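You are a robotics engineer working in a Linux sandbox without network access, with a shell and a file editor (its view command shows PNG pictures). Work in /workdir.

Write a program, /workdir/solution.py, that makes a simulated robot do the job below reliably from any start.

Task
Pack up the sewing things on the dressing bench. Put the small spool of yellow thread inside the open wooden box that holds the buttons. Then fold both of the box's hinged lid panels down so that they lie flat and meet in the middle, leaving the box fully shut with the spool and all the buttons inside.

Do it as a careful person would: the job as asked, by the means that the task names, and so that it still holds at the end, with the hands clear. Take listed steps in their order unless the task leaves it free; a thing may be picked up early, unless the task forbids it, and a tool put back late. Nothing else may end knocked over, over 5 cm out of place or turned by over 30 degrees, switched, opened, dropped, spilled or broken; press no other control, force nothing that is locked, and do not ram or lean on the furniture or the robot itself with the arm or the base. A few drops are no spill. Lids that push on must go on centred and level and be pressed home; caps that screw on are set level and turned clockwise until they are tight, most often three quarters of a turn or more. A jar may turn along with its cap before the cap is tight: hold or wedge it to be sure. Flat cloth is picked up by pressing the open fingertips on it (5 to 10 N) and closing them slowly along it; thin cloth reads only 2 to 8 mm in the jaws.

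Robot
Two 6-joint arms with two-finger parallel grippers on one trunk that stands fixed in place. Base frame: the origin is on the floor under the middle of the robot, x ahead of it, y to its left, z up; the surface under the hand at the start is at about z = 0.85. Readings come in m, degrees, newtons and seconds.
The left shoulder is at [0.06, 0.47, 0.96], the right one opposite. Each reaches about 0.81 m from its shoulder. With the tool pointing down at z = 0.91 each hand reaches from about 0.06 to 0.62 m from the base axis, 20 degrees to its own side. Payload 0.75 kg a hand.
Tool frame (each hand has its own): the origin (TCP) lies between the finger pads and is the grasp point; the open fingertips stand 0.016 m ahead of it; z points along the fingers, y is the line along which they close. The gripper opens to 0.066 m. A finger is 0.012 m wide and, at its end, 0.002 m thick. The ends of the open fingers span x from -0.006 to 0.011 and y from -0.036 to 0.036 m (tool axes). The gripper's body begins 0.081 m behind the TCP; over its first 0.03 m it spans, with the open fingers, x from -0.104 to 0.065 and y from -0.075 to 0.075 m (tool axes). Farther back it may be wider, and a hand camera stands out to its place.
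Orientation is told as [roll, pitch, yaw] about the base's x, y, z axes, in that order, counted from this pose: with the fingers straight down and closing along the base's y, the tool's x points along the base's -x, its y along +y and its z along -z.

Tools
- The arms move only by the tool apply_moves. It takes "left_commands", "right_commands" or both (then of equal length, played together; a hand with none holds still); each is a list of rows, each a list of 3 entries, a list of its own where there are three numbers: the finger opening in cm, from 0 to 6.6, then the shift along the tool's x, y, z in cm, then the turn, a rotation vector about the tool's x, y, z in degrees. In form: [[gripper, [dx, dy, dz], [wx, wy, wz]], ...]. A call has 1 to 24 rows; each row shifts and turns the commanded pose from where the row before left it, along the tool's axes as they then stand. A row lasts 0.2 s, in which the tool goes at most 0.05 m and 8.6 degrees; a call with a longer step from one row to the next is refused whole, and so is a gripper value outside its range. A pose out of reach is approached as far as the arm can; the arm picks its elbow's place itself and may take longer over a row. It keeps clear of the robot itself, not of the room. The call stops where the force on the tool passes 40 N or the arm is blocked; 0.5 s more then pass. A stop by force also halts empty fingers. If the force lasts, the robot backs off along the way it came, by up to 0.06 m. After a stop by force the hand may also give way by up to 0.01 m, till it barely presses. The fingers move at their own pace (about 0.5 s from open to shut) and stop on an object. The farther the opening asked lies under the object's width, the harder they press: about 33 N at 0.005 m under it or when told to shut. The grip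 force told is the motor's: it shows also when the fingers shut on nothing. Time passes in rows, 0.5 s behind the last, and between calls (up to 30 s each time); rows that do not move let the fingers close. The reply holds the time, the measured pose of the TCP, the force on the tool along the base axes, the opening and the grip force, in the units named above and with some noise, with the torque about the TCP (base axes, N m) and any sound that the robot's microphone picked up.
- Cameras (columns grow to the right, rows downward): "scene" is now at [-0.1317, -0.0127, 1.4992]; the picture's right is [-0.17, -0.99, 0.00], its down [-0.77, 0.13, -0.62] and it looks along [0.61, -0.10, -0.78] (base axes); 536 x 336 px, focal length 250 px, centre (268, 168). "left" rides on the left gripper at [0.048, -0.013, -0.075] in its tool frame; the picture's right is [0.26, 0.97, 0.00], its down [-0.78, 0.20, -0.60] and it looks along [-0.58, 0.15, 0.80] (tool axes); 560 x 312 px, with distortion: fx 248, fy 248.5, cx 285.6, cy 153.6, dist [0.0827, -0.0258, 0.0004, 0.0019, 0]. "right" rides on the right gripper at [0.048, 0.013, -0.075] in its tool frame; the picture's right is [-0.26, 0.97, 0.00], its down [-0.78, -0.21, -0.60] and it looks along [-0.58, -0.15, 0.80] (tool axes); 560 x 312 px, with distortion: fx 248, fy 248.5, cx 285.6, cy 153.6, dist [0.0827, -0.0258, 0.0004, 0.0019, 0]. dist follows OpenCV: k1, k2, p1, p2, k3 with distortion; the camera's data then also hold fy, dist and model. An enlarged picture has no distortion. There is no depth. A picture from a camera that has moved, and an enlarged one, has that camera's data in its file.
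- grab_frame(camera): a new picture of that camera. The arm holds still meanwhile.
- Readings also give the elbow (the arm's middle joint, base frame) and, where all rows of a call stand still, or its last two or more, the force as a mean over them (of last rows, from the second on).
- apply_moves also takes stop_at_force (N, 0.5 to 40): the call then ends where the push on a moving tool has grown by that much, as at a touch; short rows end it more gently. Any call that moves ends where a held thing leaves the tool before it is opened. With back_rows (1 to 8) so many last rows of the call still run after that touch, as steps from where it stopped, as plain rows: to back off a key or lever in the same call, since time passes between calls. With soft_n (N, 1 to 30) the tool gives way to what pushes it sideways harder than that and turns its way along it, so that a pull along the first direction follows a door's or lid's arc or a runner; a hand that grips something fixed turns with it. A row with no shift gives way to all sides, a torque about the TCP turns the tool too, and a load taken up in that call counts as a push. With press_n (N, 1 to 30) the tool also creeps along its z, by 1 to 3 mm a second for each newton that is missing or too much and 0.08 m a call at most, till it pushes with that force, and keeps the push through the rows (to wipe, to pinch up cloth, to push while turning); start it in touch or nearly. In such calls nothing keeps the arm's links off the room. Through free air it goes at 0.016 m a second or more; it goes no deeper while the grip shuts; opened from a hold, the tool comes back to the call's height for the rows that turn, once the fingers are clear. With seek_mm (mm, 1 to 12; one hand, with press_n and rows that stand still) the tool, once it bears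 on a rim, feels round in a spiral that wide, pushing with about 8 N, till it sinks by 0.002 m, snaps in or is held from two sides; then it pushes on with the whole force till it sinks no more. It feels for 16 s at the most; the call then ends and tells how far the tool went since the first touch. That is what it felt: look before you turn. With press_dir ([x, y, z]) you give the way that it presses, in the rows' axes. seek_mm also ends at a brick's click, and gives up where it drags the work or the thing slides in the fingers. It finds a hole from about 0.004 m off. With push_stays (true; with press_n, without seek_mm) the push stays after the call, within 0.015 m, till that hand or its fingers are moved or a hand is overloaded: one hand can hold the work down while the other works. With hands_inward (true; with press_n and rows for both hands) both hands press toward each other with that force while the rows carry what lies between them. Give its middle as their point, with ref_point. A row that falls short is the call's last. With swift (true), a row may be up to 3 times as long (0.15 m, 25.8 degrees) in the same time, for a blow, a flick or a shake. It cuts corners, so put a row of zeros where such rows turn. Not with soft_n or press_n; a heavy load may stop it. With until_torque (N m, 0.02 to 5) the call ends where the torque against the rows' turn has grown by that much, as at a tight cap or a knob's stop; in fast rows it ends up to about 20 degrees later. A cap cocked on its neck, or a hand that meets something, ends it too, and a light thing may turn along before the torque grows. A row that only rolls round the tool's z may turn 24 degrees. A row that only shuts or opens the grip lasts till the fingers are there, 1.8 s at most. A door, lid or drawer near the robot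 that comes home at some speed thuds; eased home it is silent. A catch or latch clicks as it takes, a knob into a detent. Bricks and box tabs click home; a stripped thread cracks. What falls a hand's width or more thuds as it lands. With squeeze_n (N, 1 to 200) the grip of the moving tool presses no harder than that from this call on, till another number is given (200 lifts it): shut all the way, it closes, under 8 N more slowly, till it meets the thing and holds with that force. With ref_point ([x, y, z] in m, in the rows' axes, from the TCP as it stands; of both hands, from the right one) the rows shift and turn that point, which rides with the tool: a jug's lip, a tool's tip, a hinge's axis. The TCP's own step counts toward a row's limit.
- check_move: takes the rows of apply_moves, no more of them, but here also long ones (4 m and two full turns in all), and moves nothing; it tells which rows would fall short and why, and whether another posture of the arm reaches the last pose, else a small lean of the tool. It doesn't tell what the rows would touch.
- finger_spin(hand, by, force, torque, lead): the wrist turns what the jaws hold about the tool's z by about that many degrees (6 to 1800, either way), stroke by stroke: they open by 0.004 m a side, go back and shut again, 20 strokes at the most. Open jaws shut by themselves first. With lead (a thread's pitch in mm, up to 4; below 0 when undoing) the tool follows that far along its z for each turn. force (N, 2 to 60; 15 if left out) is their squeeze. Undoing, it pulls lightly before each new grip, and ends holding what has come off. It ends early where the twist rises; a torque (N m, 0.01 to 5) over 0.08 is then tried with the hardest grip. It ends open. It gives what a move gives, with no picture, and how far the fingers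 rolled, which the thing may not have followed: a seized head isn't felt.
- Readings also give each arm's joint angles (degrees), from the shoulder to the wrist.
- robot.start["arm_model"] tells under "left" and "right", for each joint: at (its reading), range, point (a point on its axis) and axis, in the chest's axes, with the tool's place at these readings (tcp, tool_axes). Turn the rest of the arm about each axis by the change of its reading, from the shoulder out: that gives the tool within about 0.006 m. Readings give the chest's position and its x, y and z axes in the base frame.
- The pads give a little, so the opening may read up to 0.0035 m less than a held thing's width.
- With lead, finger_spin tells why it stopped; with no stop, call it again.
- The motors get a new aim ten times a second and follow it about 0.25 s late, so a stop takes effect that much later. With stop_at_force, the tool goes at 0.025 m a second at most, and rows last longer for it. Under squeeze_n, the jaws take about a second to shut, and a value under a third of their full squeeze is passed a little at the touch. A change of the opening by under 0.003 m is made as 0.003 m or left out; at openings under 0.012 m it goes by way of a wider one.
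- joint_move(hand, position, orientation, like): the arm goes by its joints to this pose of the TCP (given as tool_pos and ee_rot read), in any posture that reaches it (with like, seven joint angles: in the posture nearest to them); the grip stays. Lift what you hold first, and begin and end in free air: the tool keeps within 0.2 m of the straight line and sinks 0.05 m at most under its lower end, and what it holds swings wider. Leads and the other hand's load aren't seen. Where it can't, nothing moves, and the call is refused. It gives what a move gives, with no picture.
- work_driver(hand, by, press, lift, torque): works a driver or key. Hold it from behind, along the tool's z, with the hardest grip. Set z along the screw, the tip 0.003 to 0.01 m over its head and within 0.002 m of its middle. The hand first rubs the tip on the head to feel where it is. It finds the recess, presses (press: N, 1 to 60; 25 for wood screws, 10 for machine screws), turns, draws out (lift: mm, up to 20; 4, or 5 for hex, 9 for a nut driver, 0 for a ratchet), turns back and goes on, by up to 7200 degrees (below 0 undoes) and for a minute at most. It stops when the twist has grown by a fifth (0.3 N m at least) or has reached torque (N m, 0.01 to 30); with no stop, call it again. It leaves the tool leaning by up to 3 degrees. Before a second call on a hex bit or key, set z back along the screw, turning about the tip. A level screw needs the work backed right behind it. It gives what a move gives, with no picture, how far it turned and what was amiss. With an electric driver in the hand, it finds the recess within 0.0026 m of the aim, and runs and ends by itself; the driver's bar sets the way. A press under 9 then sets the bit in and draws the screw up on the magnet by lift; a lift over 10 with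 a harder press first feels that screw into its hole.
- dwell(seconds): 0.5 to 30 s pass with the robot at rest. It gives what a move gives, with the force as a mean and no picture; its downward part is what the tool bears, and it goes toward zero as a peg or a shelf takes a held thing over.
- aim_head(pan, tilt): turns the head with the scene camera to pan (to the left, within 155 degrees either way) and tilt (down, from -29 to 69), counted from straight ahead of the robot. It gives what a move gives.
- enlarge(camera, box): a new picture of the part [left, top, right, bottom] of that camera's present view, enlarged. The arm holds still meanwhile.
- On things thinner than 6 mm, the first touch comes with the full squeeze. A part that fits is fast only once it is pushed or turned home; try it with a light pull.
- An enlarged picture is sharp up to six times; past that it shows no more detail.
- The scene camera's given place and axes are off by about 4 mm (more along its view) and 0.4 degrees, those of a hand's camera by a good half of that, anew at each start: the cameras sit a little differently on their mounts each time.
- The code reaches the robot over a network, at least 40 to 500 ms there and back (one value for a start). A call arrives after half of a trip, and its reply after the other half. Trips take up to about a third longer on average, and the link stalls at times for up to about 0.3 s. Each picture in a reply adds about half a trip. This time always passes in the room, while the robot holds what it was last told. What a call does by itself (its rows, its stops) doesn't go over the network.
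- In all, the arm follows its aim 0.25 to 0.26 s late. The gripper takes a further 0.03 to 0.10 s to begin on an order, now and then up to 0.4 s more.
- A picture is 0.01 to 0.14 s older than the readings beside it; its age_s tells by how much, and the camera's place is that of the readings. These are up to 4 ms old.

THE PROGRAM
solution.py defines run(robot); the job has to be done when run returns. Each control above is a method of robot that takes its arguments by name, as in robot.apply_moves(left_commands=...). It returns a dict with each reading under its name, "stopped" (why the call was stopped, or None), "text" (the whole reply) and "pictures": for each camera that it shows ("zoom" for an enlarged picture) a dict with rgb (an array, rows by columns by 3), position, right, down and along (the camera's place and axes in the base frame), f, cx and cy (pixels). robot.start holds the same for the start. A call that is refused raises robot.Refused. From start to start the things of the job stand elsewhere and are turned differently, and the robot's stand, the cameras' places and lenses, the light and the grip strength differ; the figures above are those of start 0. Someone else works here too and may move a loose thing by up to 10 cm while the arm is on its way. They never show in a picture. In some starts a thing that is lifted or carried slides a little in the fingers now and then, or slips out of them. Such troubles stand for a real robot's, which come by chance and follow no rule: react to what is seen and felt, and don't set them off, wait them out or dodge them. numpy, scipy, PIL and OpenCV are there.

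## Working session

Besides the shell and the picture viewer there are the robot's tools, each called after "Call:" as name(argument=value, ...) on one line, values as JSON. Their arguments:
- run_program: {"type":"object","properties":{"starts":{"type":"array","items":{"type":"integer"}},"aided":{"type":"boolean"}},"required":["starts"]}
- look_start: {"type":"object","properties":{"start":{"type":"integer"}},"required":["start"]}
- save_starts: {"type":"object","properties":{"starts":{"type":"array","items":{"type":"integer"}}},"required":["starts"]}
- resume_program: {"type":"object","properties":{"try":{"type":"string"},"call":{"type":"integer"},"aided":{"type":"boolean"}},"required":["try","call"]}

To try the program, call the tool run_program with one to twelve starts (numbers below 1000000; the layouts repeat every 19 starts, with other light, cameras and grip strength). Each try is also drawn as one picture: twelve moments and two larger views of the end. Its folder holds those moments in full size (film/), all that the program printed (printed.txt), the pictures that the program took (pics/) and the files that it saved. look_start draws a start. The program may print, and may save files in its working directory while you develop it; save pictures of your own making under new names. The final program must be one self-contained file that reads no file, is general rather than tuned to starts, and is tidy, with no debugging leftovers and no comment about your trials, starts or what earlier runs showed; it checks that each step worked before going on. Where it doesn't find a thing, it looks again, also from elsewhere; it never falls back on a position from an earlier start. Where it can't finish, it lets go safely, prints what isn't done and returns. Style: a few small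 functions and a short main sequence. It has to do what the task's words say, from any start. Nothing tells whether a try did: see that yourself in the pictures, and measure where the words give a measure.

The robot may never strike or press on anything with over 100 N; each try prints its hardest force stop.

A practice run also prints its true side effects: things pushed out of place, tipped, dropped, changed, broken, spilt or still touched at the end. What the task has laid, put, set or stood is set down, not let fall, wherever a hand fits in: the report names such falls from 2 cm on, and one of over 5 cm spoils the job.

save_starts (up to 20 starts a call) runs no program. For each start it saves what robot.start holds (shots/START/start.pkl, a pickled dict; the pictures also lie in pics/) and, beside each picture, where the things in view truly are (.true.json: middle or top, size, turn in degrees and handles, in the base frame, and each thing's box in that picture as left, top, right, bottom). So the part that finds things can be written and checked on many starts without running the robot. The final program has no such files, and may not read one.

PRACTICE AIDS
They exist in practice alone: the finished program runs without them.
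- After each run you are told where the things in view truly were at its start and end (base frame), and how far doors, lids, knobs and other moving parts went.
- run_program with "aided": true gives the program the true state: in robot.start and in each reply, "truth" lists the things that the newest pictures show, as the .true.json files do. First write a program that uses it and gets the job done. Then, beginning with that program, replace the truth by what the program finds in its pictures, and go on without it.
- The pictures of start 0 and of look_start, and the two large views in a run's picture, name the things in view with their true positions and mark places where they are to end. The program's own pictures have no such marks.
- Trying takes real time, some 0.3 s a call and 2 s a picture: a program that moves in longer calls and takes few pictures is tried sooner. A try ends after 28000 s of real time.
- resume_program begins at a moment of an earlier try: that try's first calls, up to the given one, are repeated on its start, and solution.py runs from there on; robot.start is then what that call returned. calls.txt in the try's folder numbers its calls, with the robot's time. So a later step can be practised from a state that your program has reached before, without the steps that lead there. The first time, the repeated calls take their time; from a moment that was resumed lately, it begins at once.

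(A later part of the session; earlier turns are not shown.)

View /workdir/pics/m4.png

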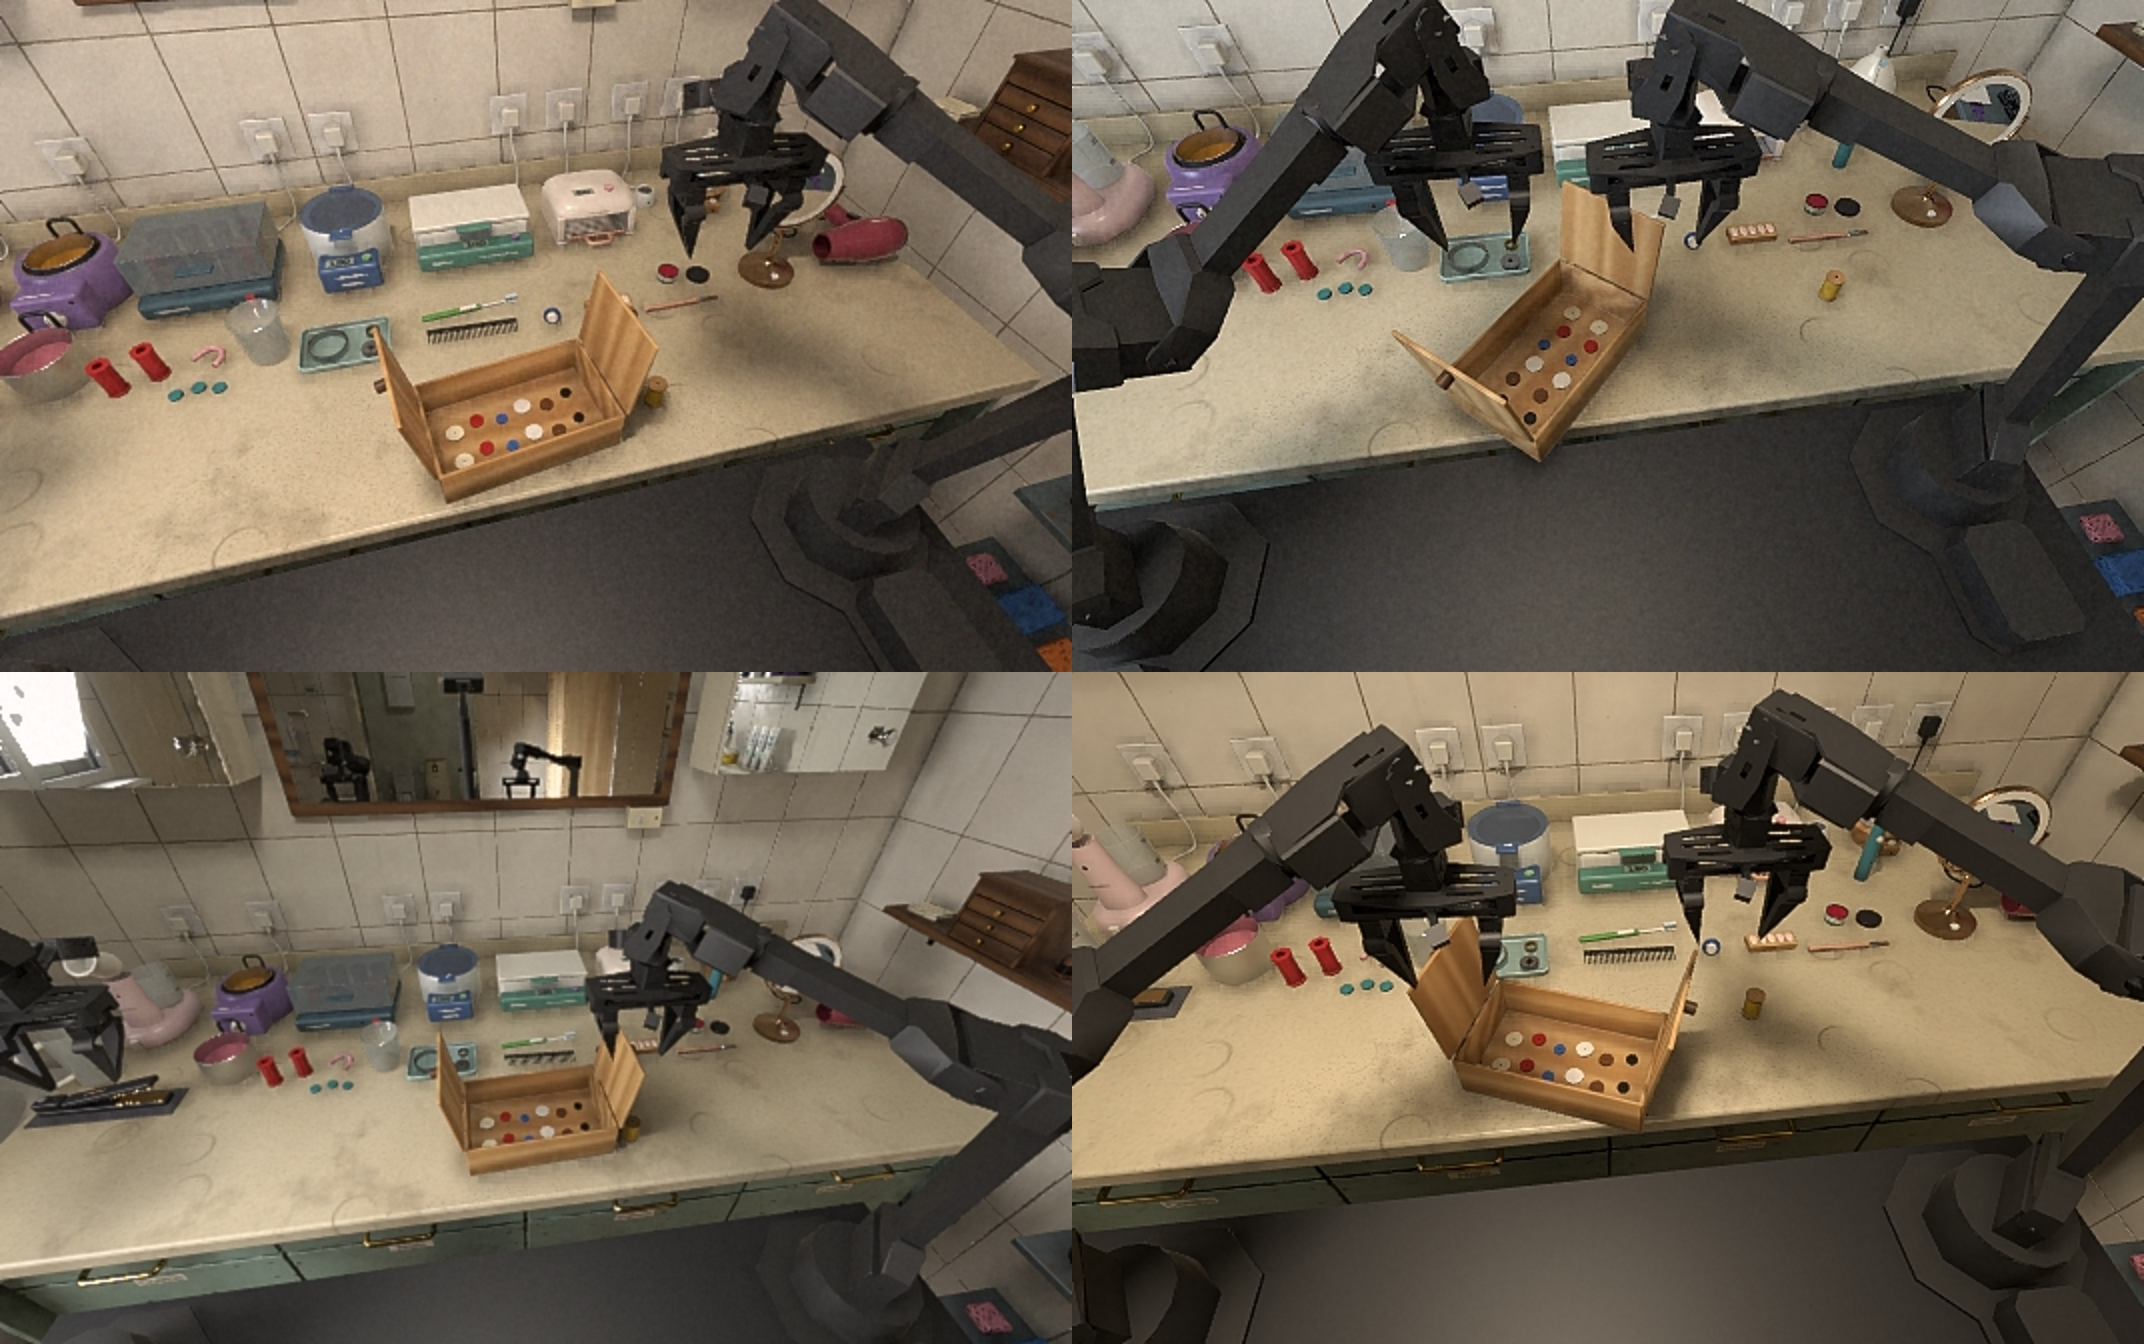

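View /workdir/pics/m8.png

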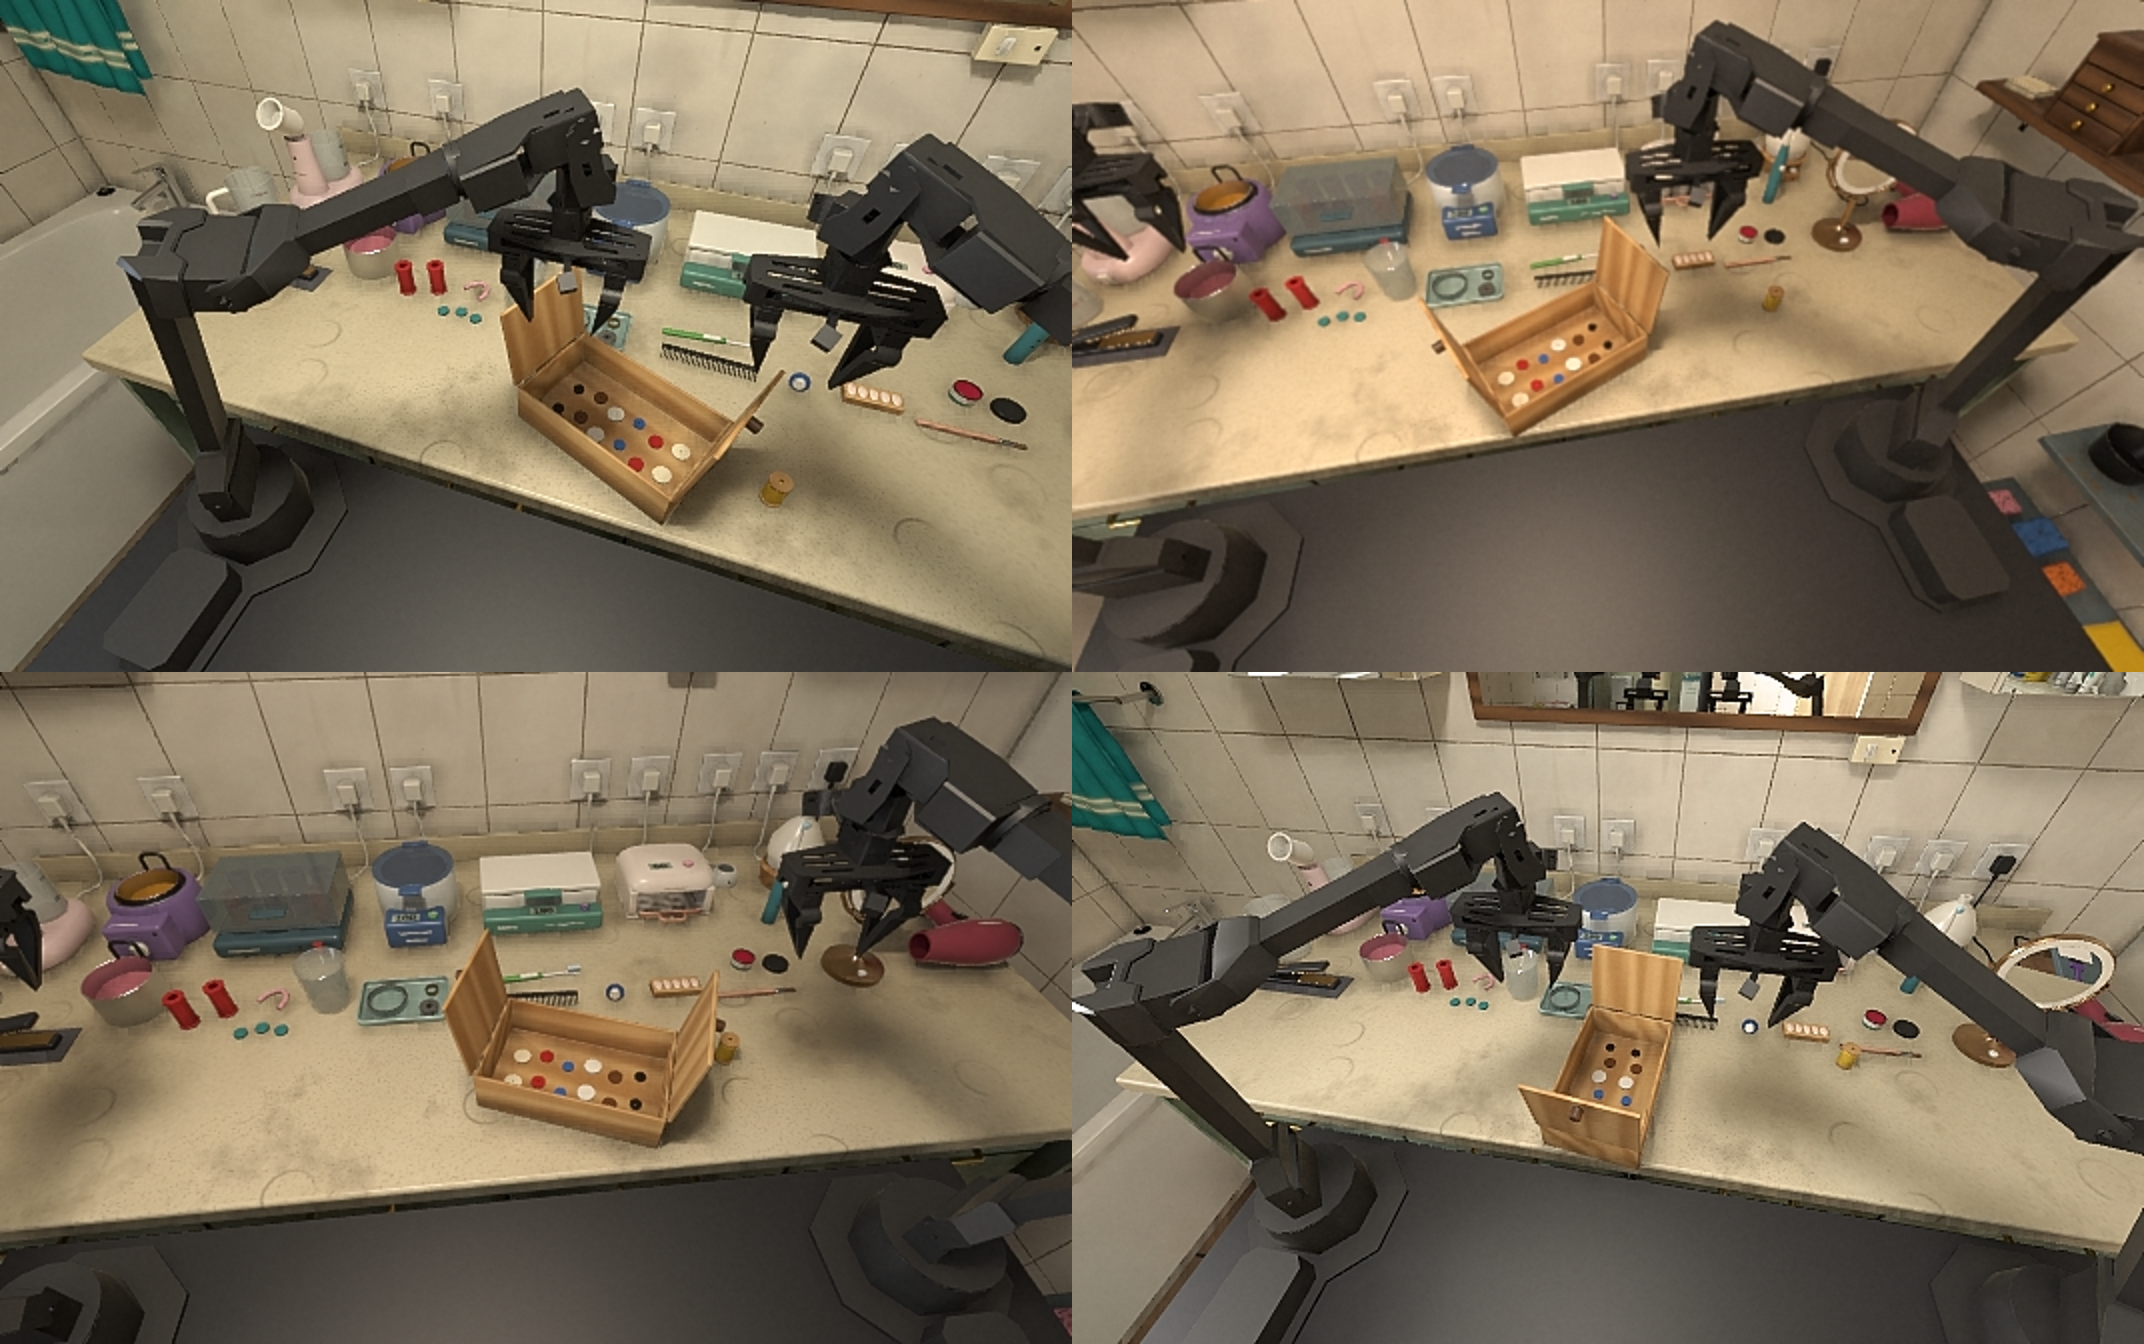

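View /workdir/pics/m12.png

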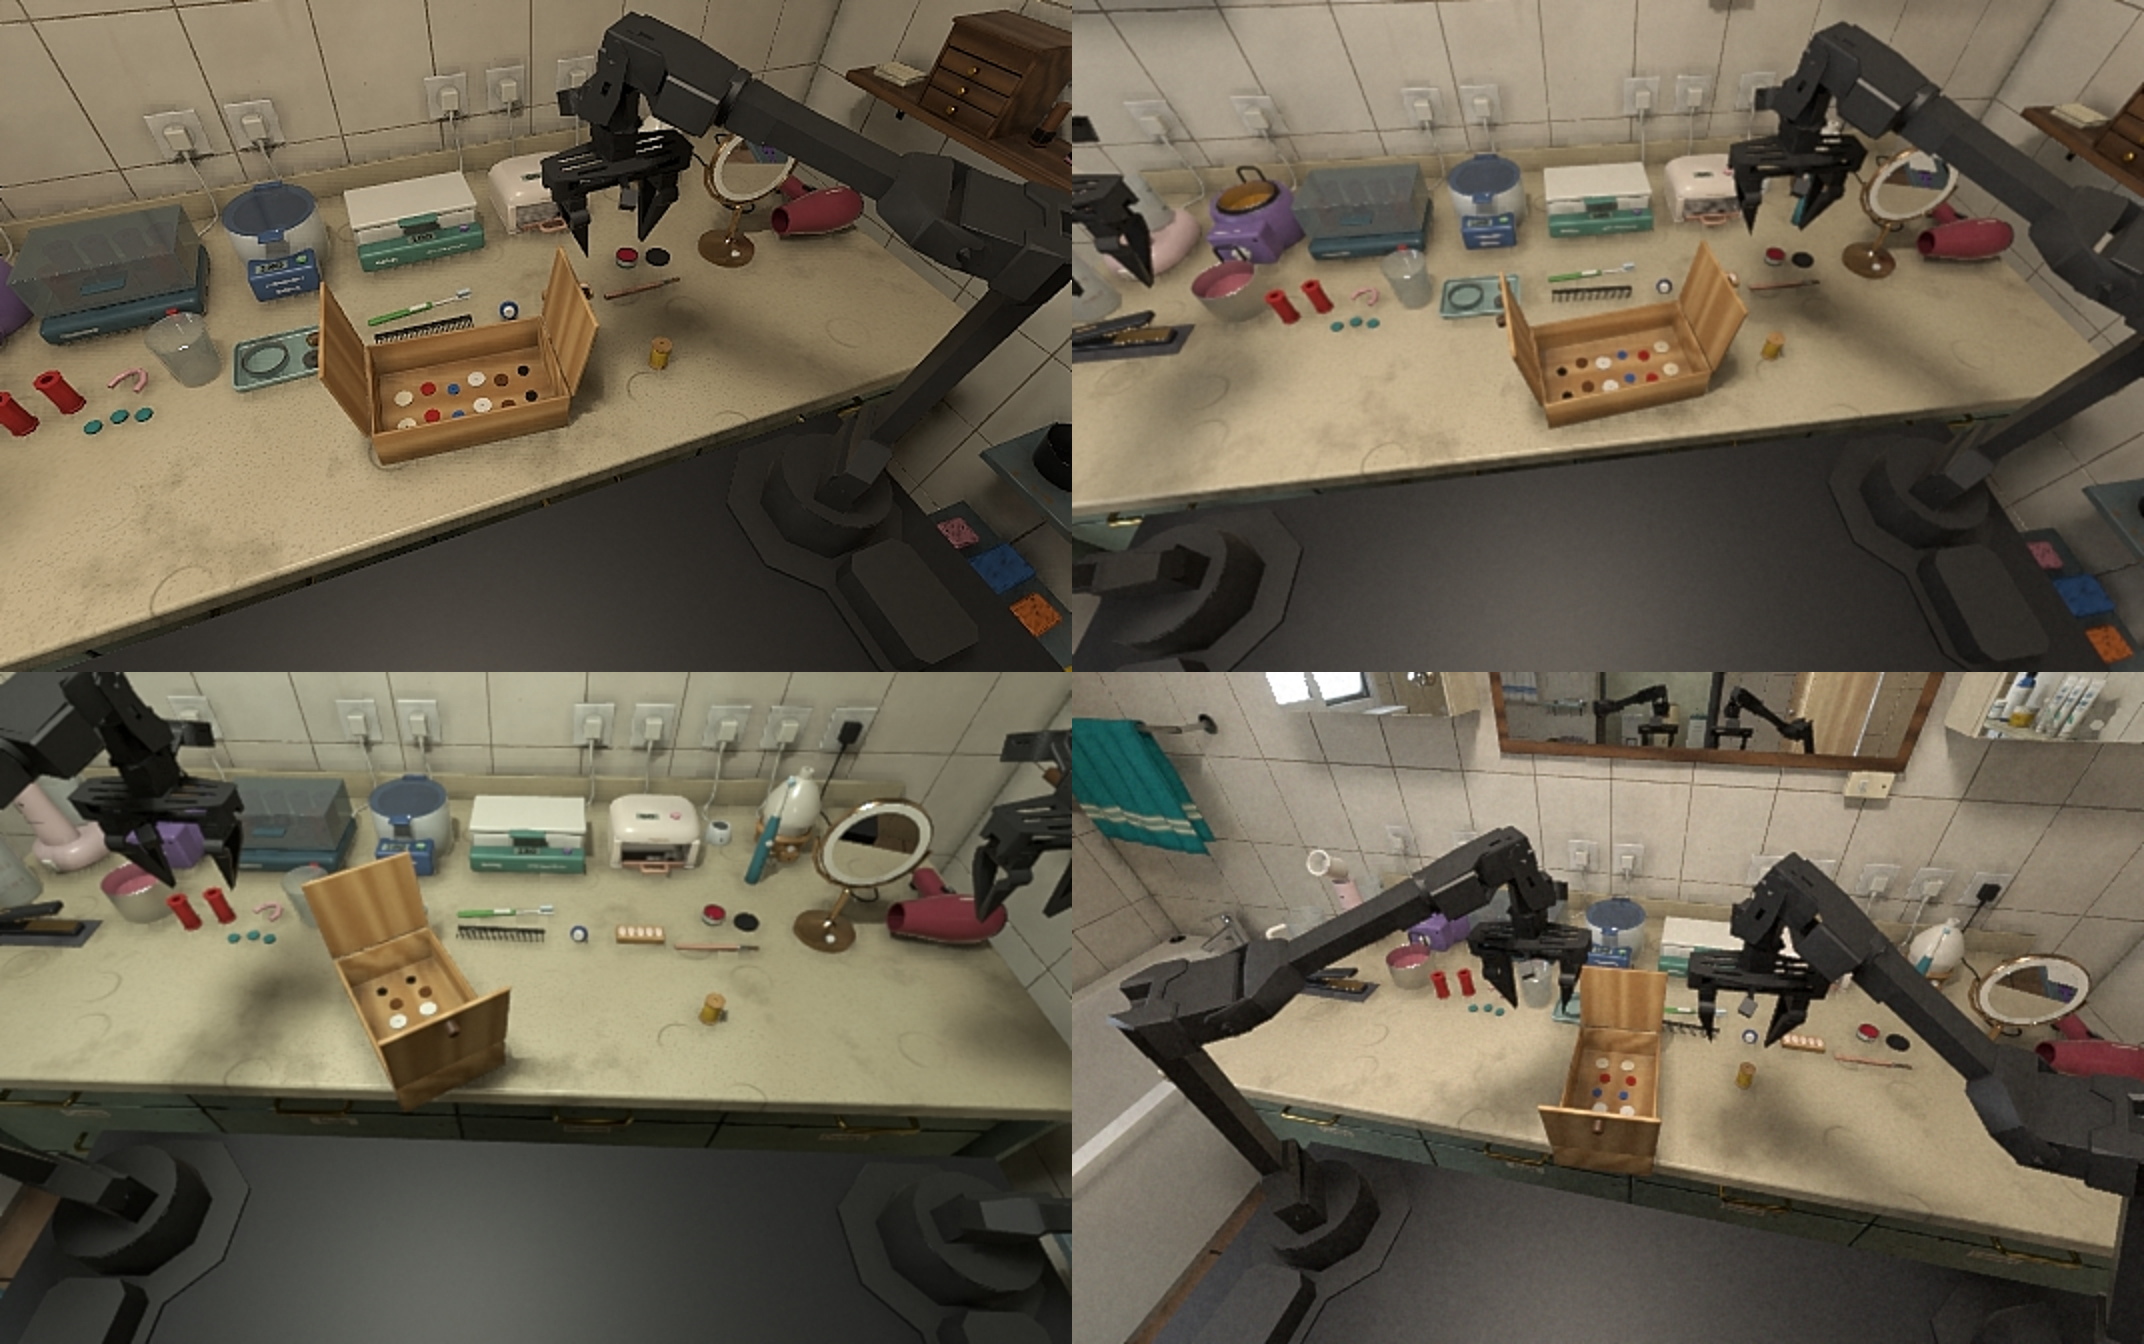

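View /workdir/pics/m16.png

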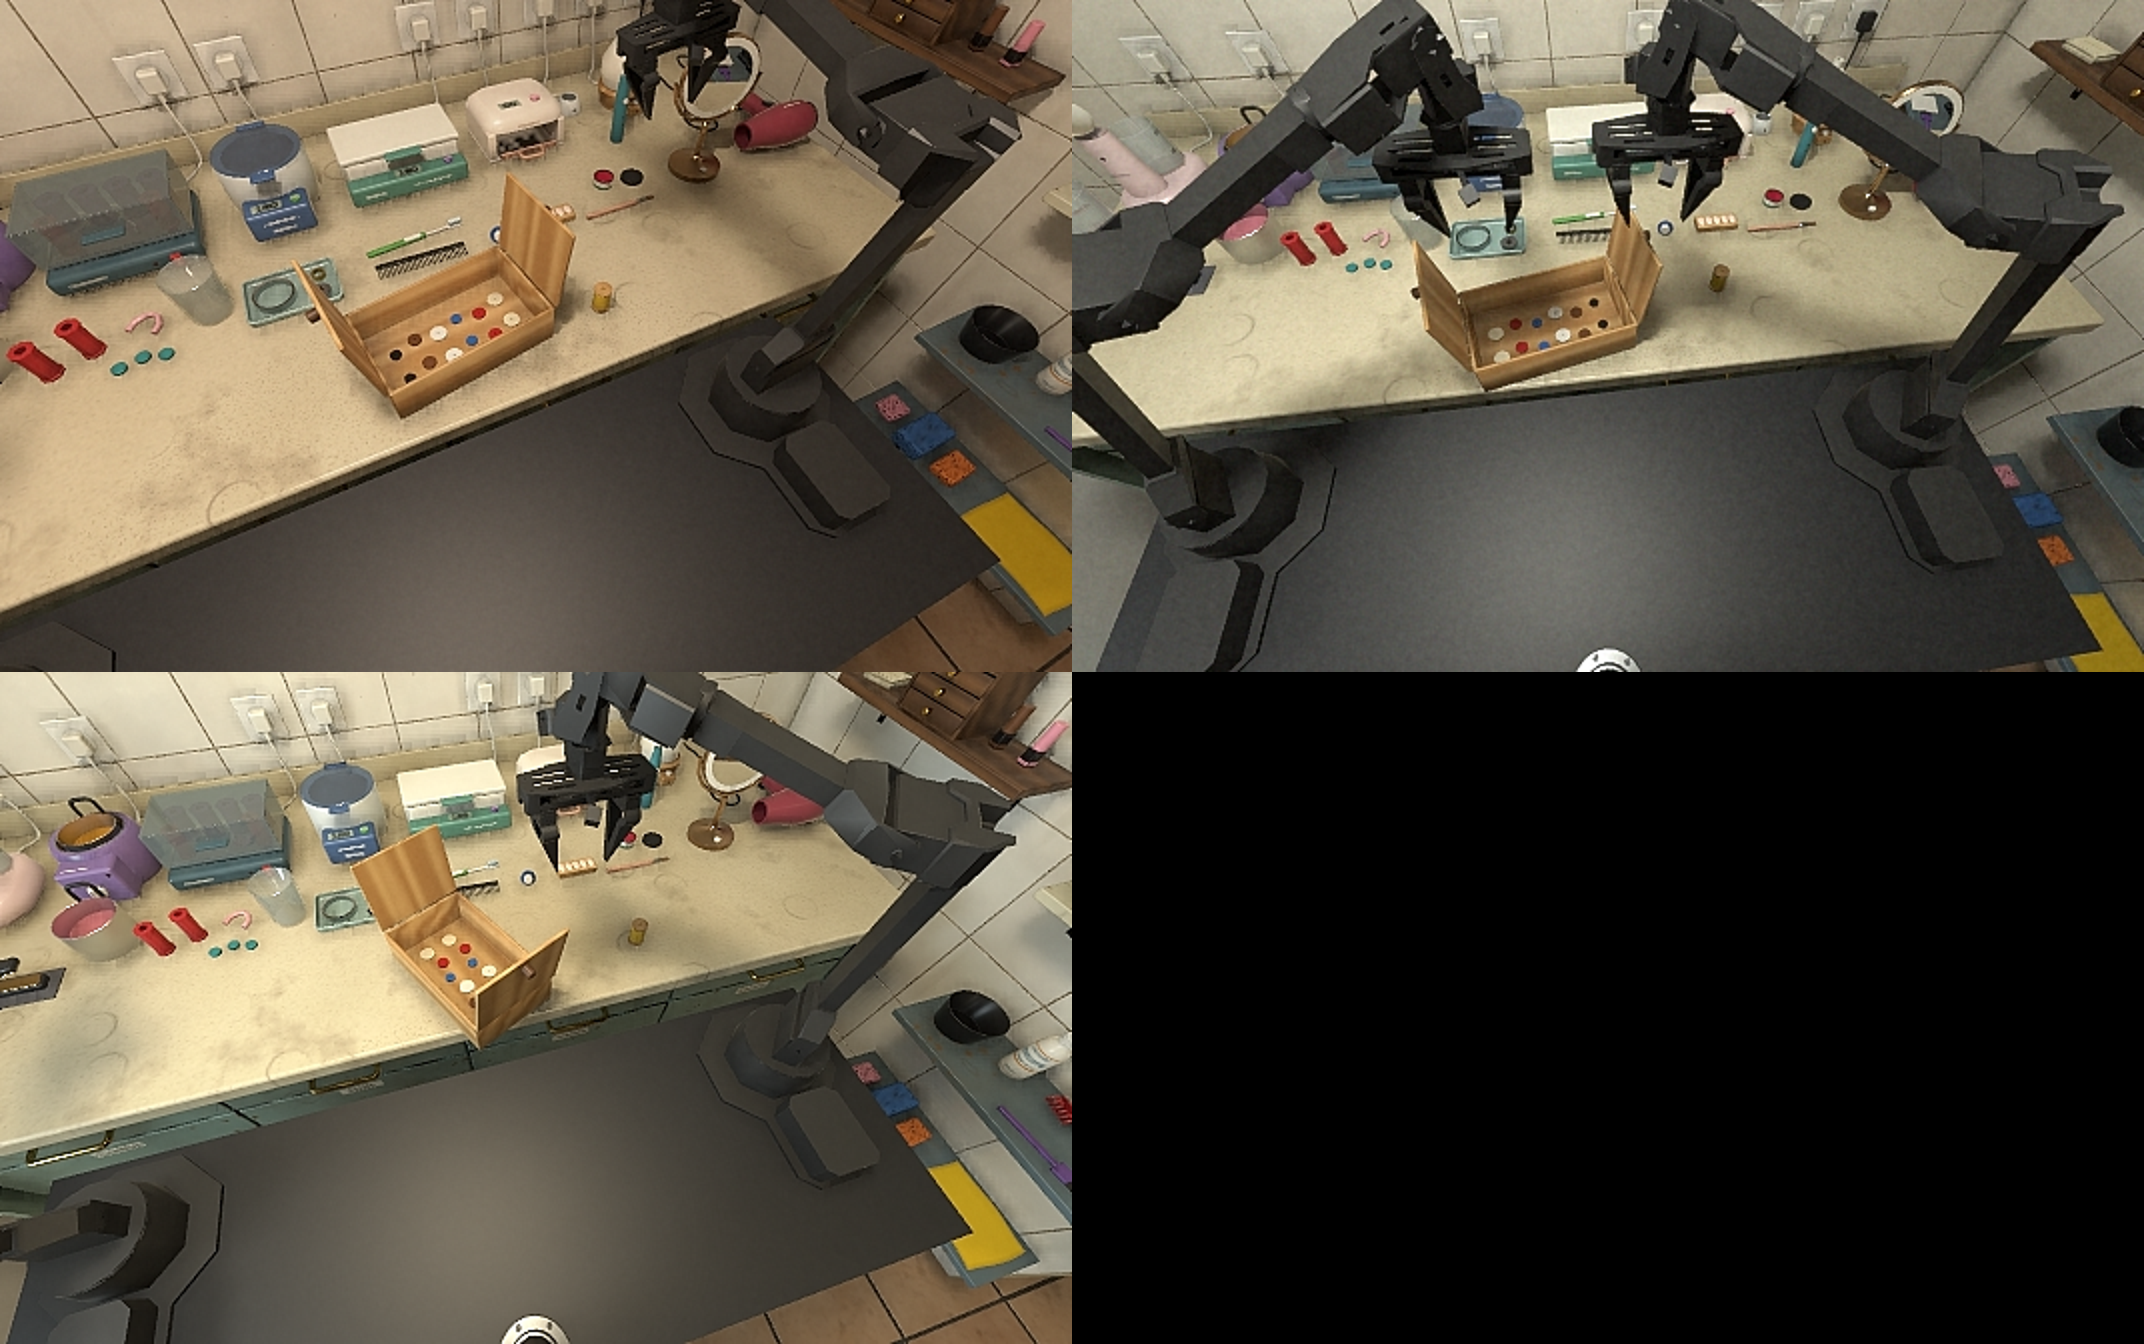

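```bash
cd /workdir; cat > solution.py <<'E'
import numpy as np, time
from scipy.spatial.transform import Rotation as Rot
R0=np.diag([-1.,1,-1])
def pose(r,s): return np.array(r[s+'_tool_pos']), Rot.from_euler('xyz',r[s+'_ee_rot'],degrees=True).as_matrix()@R0
class Arm:
    def __init__(s,robot,side):
        s.robot,s.side=robot,side; s.p,s.R=pose(robot.start,side); s.g=6.6
    def go(s,p,R=None,g=None,step=0.03,still=0,**k):
        R=s.R if R is None else R; s.g=s.g if g is None else g
        p=np.array(p,float)
        w=Rot.from_matrix(s.R.T@R).as_rotvec()
        n=int(max(1,np.ceil(np.linalg.norm(p-s.p)/step),np.ceil(np.degrees(np.linalg.norm(w))/8)))
        rows=[];Rc=s.R
        for i in range(n):
            rows.append([s.g,(Rc.T@(p-s.p)/n*100).tolist(),np.degrees(w/n).tolist()])
            Rc=Rc@Rot.from_rotvec(w/n).as_matrix()
        rows+=[[s.g,[0,0,0],[0,0,0]]]*still
        for i in range(0,len(rows),24):
            r=s.robot.apply_moves(**{s.side+'_commands':rows[i:i+24]},**k)
        s.p,s.R=p,R
        q,Q=pose(r,s.side)
        lids=[t['now'] for t in r.get('truth',{}).get('things',[]) if 'now' in t and 'box' in t['name']] if isinstance(r.get('truth'),dict) else [t['now'] for t in r.get('truth',[]) if 'now' in t and 'box' in t['name']]
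        print(r['clock'],'cmd',p.round(4),'err mm',((q-p)*1e3).round(1),'rot',np.degrees(Rot.from_matrix(Q@R.T).as_rotvec()).round(1),'F',r[s.side+'_contact_force'],r['stopped'],lids,list(r['pictures']))
        return r
def run(robot):
    print(type(robot.start['truth']),[m for m in dir(robot) if not m.startswith('_')])
    A=Arm(robot,'right');L=Arm(robot,'left')
    r=A.go(A.p); print(r['text']); print(r.keys())
    A.go(A.p);A.go(A.p)
    L.go([0.3,0.4,1.15])
    A.go([0.3,-0.3,1.15],R0);A.go(A.p,still=2)
    A.go([0.3,-0.35,1.15]);A.go([0.3,-0.3,1.15]);A.go([0.3,-0.3,1.1]);A.go([0.3,-0.3,1.15])
    r=robot.enlarge(camera='scene',box=[165,90,325,210]); print(r['text'],{k:(v.shape if k=='rgb' else v) for k,v in r['pictures']['zoom'].items()})
    c=np.array([0.36,-0.033,0]);a=np.radians(83);u=-np.array([np.cos(a),np.sin(a),0]);v=np.cross([0,0,1],u);Z=np.array([0,0,1.])
    z=-Z*np.cos(0.5)-u*np.sin(0.5); y=v; R=np.c_[np.cross(y,z),y,z]
    if (R0.T@R).trace()<0: R=R@np.diag([-1,-1,1])
    A.go(c+u*0.22+v*0.04+Z*1.1,R,g=0)
    A.go(c+u*0.22+v*0.04+Z*1.03)
    for d in np.arange(0.18,0.08,-0.01):
        r=A.go(c+u*d+v*0.04+Z*1.03,step=0.005,still=2)
    print(r['text'])
    A.go(c+u*0.2+v*0.04+Z*1.1)
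    print(robot.check_move(right_commands=[[0,[0,0,100],[0,0,0]]]))
E
```

```text
(no output)
```

Call:
run_program(starts=[0], aided=true)

```text
start 0: the program ran to its end; ended at 34 s after 25 calls; force stops 0; side effects: none; picture: runs/003_start0/film.png
truly, at the start (base frame, m): thread spool middle [0.481, -0.364, 0.872], turned 120.0 degrees; button box middle [0.36, -0.033, 0.885], turned 83.0 degrees; button box left lid middle [0.341, -0.176, 0.984], turned to 100.0 degrees (shut 0.0, open 100.0); button box right lid middle [0.379, 0.11, 0.984], turned to 100.0 degrees (shut 0.0, open 100.0); coat button middle [0.342, 0.06, 0.858], turned -97.0 degrees; coat button middle [0.347, 0.023, 0.858], turned -97.0 degrees; coat button middle [0.333, -0.011, 0.858], turned -97.0 degrees; coat button middle [0.391, 0.054, 0.858], turned -97.0 degrees; coat button middle [0.397, 0.017, 0.858], turned -97.0 degrees; coat button middle [0.338, -0.048, 0.858], turned -97.0 degrees; coat button middle [0.382, -0.018, 0.858], turned -97.0 degrees; coat button middle [0.323, -0.083, 0.858], turned -97.0 degrees; coat button middle [0.387, -0.055, 0.858], turned -97.0 degrees; coat button middle [0.329, -0.12, 0.858], turned -97.0 degrees; coat button middle [0.373, -0.089, 0.858], turned -97.0 degrees; coat button middle [0.378, -0.126, 0.858], turned -97.0 degrees
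truly, at the end (base frame, m): thread spool middle [0.481, -0.364, 0.872], turned 120.0 degrees; button box middle [0.36, -0.033, 0.885], turned 83.0 degrees; button box left lid middle [0.347, -0.133, 0.979], turned to 60.4 degrees (shut 0.0, open 100.0); button box right lid middle [0.379, 0.11, 0.984], turned to 100.0 degrees (shut 0.0, open 100.0); coat button middle [0.378, -0.126, 0.858], turned -97.0 degrees; coat button middle [0.329, -0.12, 0.858], turned -97.0 degrees; coat button middle [0.373, -0.089, 0.858], turned -97.0 degrees; coat button middle [0.323, -0.083, 0.858], turned -97.0 degrees; soother middle [0.567, -0.208, 0.863], turned -110.0 degrees; coat button middle [0.387, -0.055, 0.858], turned -97.0 degrees; press-on nail middle [0.57, -0.283, 0.867], turned -90.0 degrees; press-on nail middle [0.57, -0.299, 0.867], turned -90.0 degrees; coat button middle [0.338, -0.048, 0.858], turned -97.0 degrees; press-on nail middle [0.57, -0.315, 0.867], turned -90.0 degrees; press-on nail middle [0.57, -0.331, 0.867], turned -90.0 degrees; press-on nail stand middle [0.57, -0.315, 0.858], turned -90.0 degrees
truly, parts that move: button box left lid turns from 0 (shut) to 100 (open) degrees: 100 at the start, 60.4 to 100 on the way, 60.4 at the end; button box right lid turns from 0 (shut) to 100 (open) degrees: 100 at the start, 100 to 100 on the way, 100 at the end
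)', 'truth': [{'name': 'thread spool', 'centre': [0.481, -0.364, 0.872], 'size': [0.03, 0.029, 0.044], 'yaw': 120.0, 'tilt': 0, 'foot_top_z': [0.85, 0.894]}, {'name': 'button box', 'centre': [0.36, -0.033, 0.885], 'size': [0.26, 0.16, 0.07], 'yaw': 83.0, 'tilt': 0, 'foot_top_z': [0.85, 0.92]}, {'name': 'button box left lid', 'centre': [0.347, -0.133, 0.979], 'handles': [[0.348, -0.121, 1.024]], 'moves': 'turns', 'axis': [0.99, -0.13, 0.0], 'pivot': [0.343, -0.162, 0.92], 'now': 60.4, 'shut_open': [0.0, 100.0]}, {'name': 'button box right lid', 'centre': [0.379, 0.11, 0.984], 'handles': [[0.381, 0.13, 1.026]], 'moves': 'turns', 'axis': [-0.99, 0.13, 0.0], 'pivot': [0.377, 0.096, 0.92], 'now': 100.0, 'shut_open': [0.0, 100.0]}, {'name': 'coat button', 'centre': [0.378, -0.126, 0.858], 'size': [0.018, 0.017, 0.004], 'yaw': -97.0, 'tilt': 0, 'foot_top_z': [0.856, 0.859]}, {'name': 'coat button', 'centre': [0.329, -0.12, 0.858], 'size': [0.018, 0.017, 0.004], 'yaw': -97.0, 'tilt': 0, 'foot_top_z': [0.856, 0.859]}, {'name': 'coat button', 'centre': [0.373, -0.089, 0.858], 'size': [0.022, 0.021, 0.004], 'yaw': -97.0, 'tilt': 0, 'foot_top_z': [0.856, 0.859]}, {'name': 'coat button', 'centre': [0.323, -0.083, 0.858], 'size': [0.022, 0.021, 0.004], 'yaw': -97.0, 'tilt': 0, 'foot_top_z': [0.856, 0.859]}, {'name': 'soother', 'centre': [0.567, -0.208, 0.863], 'size': [0.032, 0.038, 0.032], 'yaw': -110.0, 'tilt': 24, 'foot_top_z': [0.838, 0.888]}, {'name': 'coat button', 'centre': [0.387, -0.055, 0.858], 'size': [0.026, 0.025, 0.004], 'yaw': -97.0, 'tilt': 0, 'foot_top_z': [0.856, 0.859]}, {'name': 'press-on nail', 'centre': [0.57, -0.283, 0.867], 'size': [0.014, 0.022, 0.002], 'yaw': -90.0, 'tilt': 0, 'foot_top_z': [0.866, 0.868]}, {'name': 'press-on nail', 'centre': [0.57, -0.299, 0.867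], 'size': [0.014, 0.022, 0.002], 'yaw': -90.0, 'tilt': 0, 'foot_top_z': [0.866, 0.868]}, {'name': 'coat button', 'centre': [0.338, -0.048, 0.858], 'size': [0.026, 0.025, 0.004], 'yaw': -97.0, 'tilt': 0, 'foot_top_z': [0.856, 0.859]}, {'name': 'press-on nail', 'centre': [0.57, -0.315, 0.867], 'size': [0.014, 0.022, 0.002], 'yaw': -90.0, 'tilt': 0, 'foot_top_z': [0.866, 0.868]}, {'name': 'press-on nail', 'centre': [0.57, -0.331, 0.867], 'size': [0.014, 0.022, 0.002], 'yaw': -90.0, 'tilt': 0, 'foot_top_z': [0.866, 0.868]}, {'name': 'press-on nail stand', 'centre': [0.57, -0.315, 0.858], 'size': [0.085, 0.036, 0.016], 'yaw': -90.0, 'tilt': 0, 'foot_top_z': [0.85, 0.866]}], 'pictures': {}}
```

```bash
cd /workdir/runs/003_start0; ls . pics | head -60 | tr '\n' ' '; cut -c1-400 printed.txt; head -8 calls.txt
```

```text
.: calls.txt film film.png pics printed.txt solution.py  pics: 000_left.json 000_left.png 000_right.json 000_right.png 000_scene.json 000_scene.png 013_zoom.json 013_zoom.png <class 'list'> ['Refused', 'start']
0.8 cmd [ 0.2813 -0.2158  1.1654] err mm [0.1 0.1 0. ] rot [0. 0. 0.] F [2.4, 3.3, 5.4] None [100.0, 100.0] []
clock: 0.8
left_tool_pos: [0.2819, 0.0723, 1.1306]
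left_ee_rot: [0.7, 0.3, -0.1]
left_contact_force: [9.2, -15.9, 14.5]
left_mean force: [7.83, -13.41, 12.1]
left_ft_torque: [0.38, 0.29, -0.08]
left_grip_width: 0.066
left_gripper_force: 0.0
left_joint angles: [60.9, 26.5, 0.0, 38.2, 0.0, 116.1, 60.7]
left_elbow: [0.151, 0.307, 1.2021]
right_tool_pos: [0.2814, -0.2157, 1.1654]
right_ee_rot: [-0.4, 0.3, -0.1]
right_contact_force: [2.4, 3.3, 5.4]
right_mean force: [2.12, 2.43, 4.39]
right_ft_torque: [-0.38, 0.2, -0.03]
right_grip_width: 0.066
right_gripper_force: 0.0
right_joint angles: [49.0, -0.3, 0.0, 69.9, 0.0, 111.0, 49.0]
right_elbow: [0.098, -0.4259, 1.26]
right joints allow a turn about the tool's z of: [120.0, -220.0]
chest position: [-0.0001, -0.0, 0.96]
chest axes: [[1.0, 0.0, 0.0], [0.0, 1.0, 0.0], [0.0, 0.0, 1.0]]
head pan, tilt: [-9.6, 51.5]
dict_keys(['stopped', 'text', 'clock', 'left_tool_pos', 'left_ee_rot', 'left_contact_force', 'left_mean force', 'left_ft_torque', 'left_grip_width', 'left_gripper_force', 'left_joint angles', 'left_elbow', 'right_tool_pos', 'right_ee_rot', 'right_contact_force', 'right_mean force', 'right_ft_torque', 'right_grip_width', 'right_gripper_force', 'right_joint angles', 'right_elbow', "right joints allo
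1.6 cmd [ 0.2813 -0.2158  1.1654] err mm [ 0.1  0.1 -0.1] rot [0. 0. 0.] F [1.9, 3.8, 4.6] None [100.0, 100.0] []
2.4 cmd [ 0.2813 -0.2158  1.1654] err mm [ 0.1  0.1 -0.2] rot [0. 0. 0.] F [2.2, 1.8, 5.0] None [100.0, 100.0] []
5.2 cmd [0.3  0.4  1.15] err mm [ 3.5 -1.1 -2.1] rot [-0.8  0.2 -0.1] F [12.2, -4.1, 6.9] None [100.0, 100.0] []
6.5 cmd [ 0.3  -0.3   1.15] err mm [ 2.8  1.9 -3.6] rot [-0.6  1.   0. ] F [11.2, 8.8, 11.0] None [100.0, 100.0] []
7.7 cmd [ 0.3  -0.3   1.15] err mm [ 2.8  1.5 -4.4] rot [-0.5  0.8  0.1] F [10.8, 8.4, 9.6] None [100.0, 100.0] []
8.8 cmd [ 0.3  -0.35  1.15] err mm [ 2.8  1.6 -3.7] rot [-0.2  0.8  0.1] F [10.6, 5.9, 9.9] None [100.0, 100.0] []
9.8 cmd [ 0.3  -0.3   1.15] err mm [-2.2 -3.5 -0.3] rot [ 0.1  0.1 -0. ] F [-8.0, -6.3, -9.1] None [100.0, 100.0] []
10.8 cmd [ 0.3 -0.3  1.1] err mm [ 2.9  1.9 -3.1] rot [-0.5  0.9  0.1] F [11.7, 7.6, 7.7] None [100.0, 100.0] []
11.8 cmd [ 0.3  -0.3   1.15] err mm [-1.9 -1.4 -0.9] rot [ 0.3 -0.2  0.1] F [-8.8, -7.1, -10.6] None [100.0, 100.0] []
2.80 times; it has an f, cx and cy of its own {'position': array([-0.1317, -0.0128,  1.4992]), 'right': array([-0.1673, -0.9859,  0.    ]), 'down': array([-0.7713,  0.1309, -0.6229]), 'along': array([ 0.6141, -0.1042, -0.7823]), 'f': 700.0, 'cx': 332.4, 'cy': 218.4, 'age_s': 0.05, 'rgb': (336, 536, 3)}
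15.1 cmd [ 0.3729 -0.2562  1.1   ] err mm [ 1.2  0.  -1.3] rot [-0.   0.3  0.5] F [7.5, 2.4, 6.0] None [100.0, 100.0] []
16.4 cmd [ 0.3729 -0.2562  1.03  ] err mm [ 0.2 -0.7  5.6] rot [ 0.5 -0.5  0.1] F [0.4, -0.7, 5.0] None [100.0, 100.0] []
19.0 cmd [ 0.3778 -0.2165  1.03  ] err mm [-2.8 -2.1  1.1] rot [0.5 0.1 0.1] F [-10.1, -6.8, -2.7] None [100.0, 100.0] []
20.4 cmd [ 0.379  -0.2066  1.03  ] err mm [-2.2 -1.9  1.4] rot [0.4 0.1 0.1] F [-10.3, -7.7, -4.3] None [100.0, 100.0] []
22.0 cmd [ 0.3802 -0.1967  1.03  ] err mm [-2.3 -2.7  0.8] rot [0.3 0.1 0.1] F [-11.3, -7.8, -2.6] None [96.6, 100.0] []
23.4 cmd [ 0.3814 -0.1868  1.03  ] err mm [-1.4 -3.   0.8] rot [0.3 0.1 0. ] F [-10.0, -8.2, -3.0] None [91.2, 100.0] []
25.0 cmd [ 0.3826 -0.1768  1.03  ] err mm [-0.8 -2.3  1.5] rot [ 0.3 -0.   0. ] F [-11.2, -7.2, -4.9] None [85.3, 100.0] []
26.4 cmd [ 0.3839 -0.1669  1.03  ] err mm [-0.8 -3.   1.6] rot [0.2 0.1 0. ] F [-10.9, -9.4, -5.1] None [80.1, 100.0] []
27.8 cmd [ 0.3851 -0.157   1.03  ] err mm [-1.5 -2.6  1.3] rot [0.1 0.2 0.1] F [-11.6, -8.3, -3.6] None [74.7, 100.0] []
29.4 cmd [ 0.3863 -0.1471  1.03  ] err mm [-1.8 -2.3  1.1] rot [-0.   0.3  0.2] F [-9.9, -10.2, -3.4] None [69.6, 100.0] []
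30.8 cmd [ 0.3875 -0.1371  1.03  ] err mm [-1.7 -2.7  1.2] rot [-0.   0.3  0.1] F [-10.8, -10.0, -3.8] None [64.8, 100.0] []
32.4 cmd [ 0.3887 -0.1272  1.03  ] err mm [-1.8 -2.8  1.3] rot [-0.   0.3  0.1] F [-10.1, -11.0, -4.3] None [60.4, 100.0] []
clock: 32.4
left_tool_pos: [0.3006, 0.4009, 1.1476]
left_ee_rot: [-0.2, 0.7, 0.0]
left_contact_force: [4.3, -1.7, 1.2]
left_mean force: [4.09, -1.41, 0.9]
left_ft_torque: [-0.01, -0.11, 0.04]
left_grip_width: 0.066
left_gripper_force: 0.1
left_joint angles: [15.7, -17.9, 0.0, 91.7, 0.4, 106.8, 15.8]
left_elbow: [0.026, 0.4801, 1.2641]
right_tool_pos: [0.3869, -0.13, 1.0313]
right_ee_rot: [-0.3, 28.6, -97.0]
right_contact_force: [-10.1, -11.0, -4.3]
right_mean force: [-11.36, -10.09, -3.93]
right_ft_torque: [-0.04, 0.16, 0.08]
right_grip_width: 0.0
right_gripper_force: 26.4
right_joint angles: [37.7, 8.4, 0.0, 89.5, 22.7, 63.1, 127.7]
right_elbow: [0.1409, -0.4071, 1.248]
right joints allow a turn about the tool's z of: [40.0, -300.0]
chest position: [-0.0001, -0.0, 0.96]
chest axes: [[1.0, 0.0, 0.0], [0.0, 1.0, 0.0], [0.0, 0.0, 1.0]]
head pan, tilt: [-9.6, 51.5]
34.1 cmd [ 0.3753 -0.2364  1.1   ] err mm [ 4.   3.1 -6.9] rot [-0.2  0.9 -0. ] F [12.4, 7.4, 2.2] None [60.4, 100.0] []
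{'stopped': None, 'text': 'right hand would fall short: row 1 (row 1: joint 2 at its end (1 is at the shoulder); short by 0.457 m and 0.0 degrees; no clear posture reaches the last pose from here)', 'right hand would fall short': 'row 1 (row 1: joint 2 at its end (1 is at the shoulder); short by 0.457 m and 0.0 degrees; no clear posture reaches the last pose from here)', 'truth': [{'name': 'thread
1 0.8 s apply_moves
2 1.6 s apply_moves
3 2.4 s apply_moves
4 5.2 s apply_moves
5 6.5 s apply_moves
6 7.7 s apply_moves
7 8.8 s apply_moves
8 9.8 s apply_moves
```

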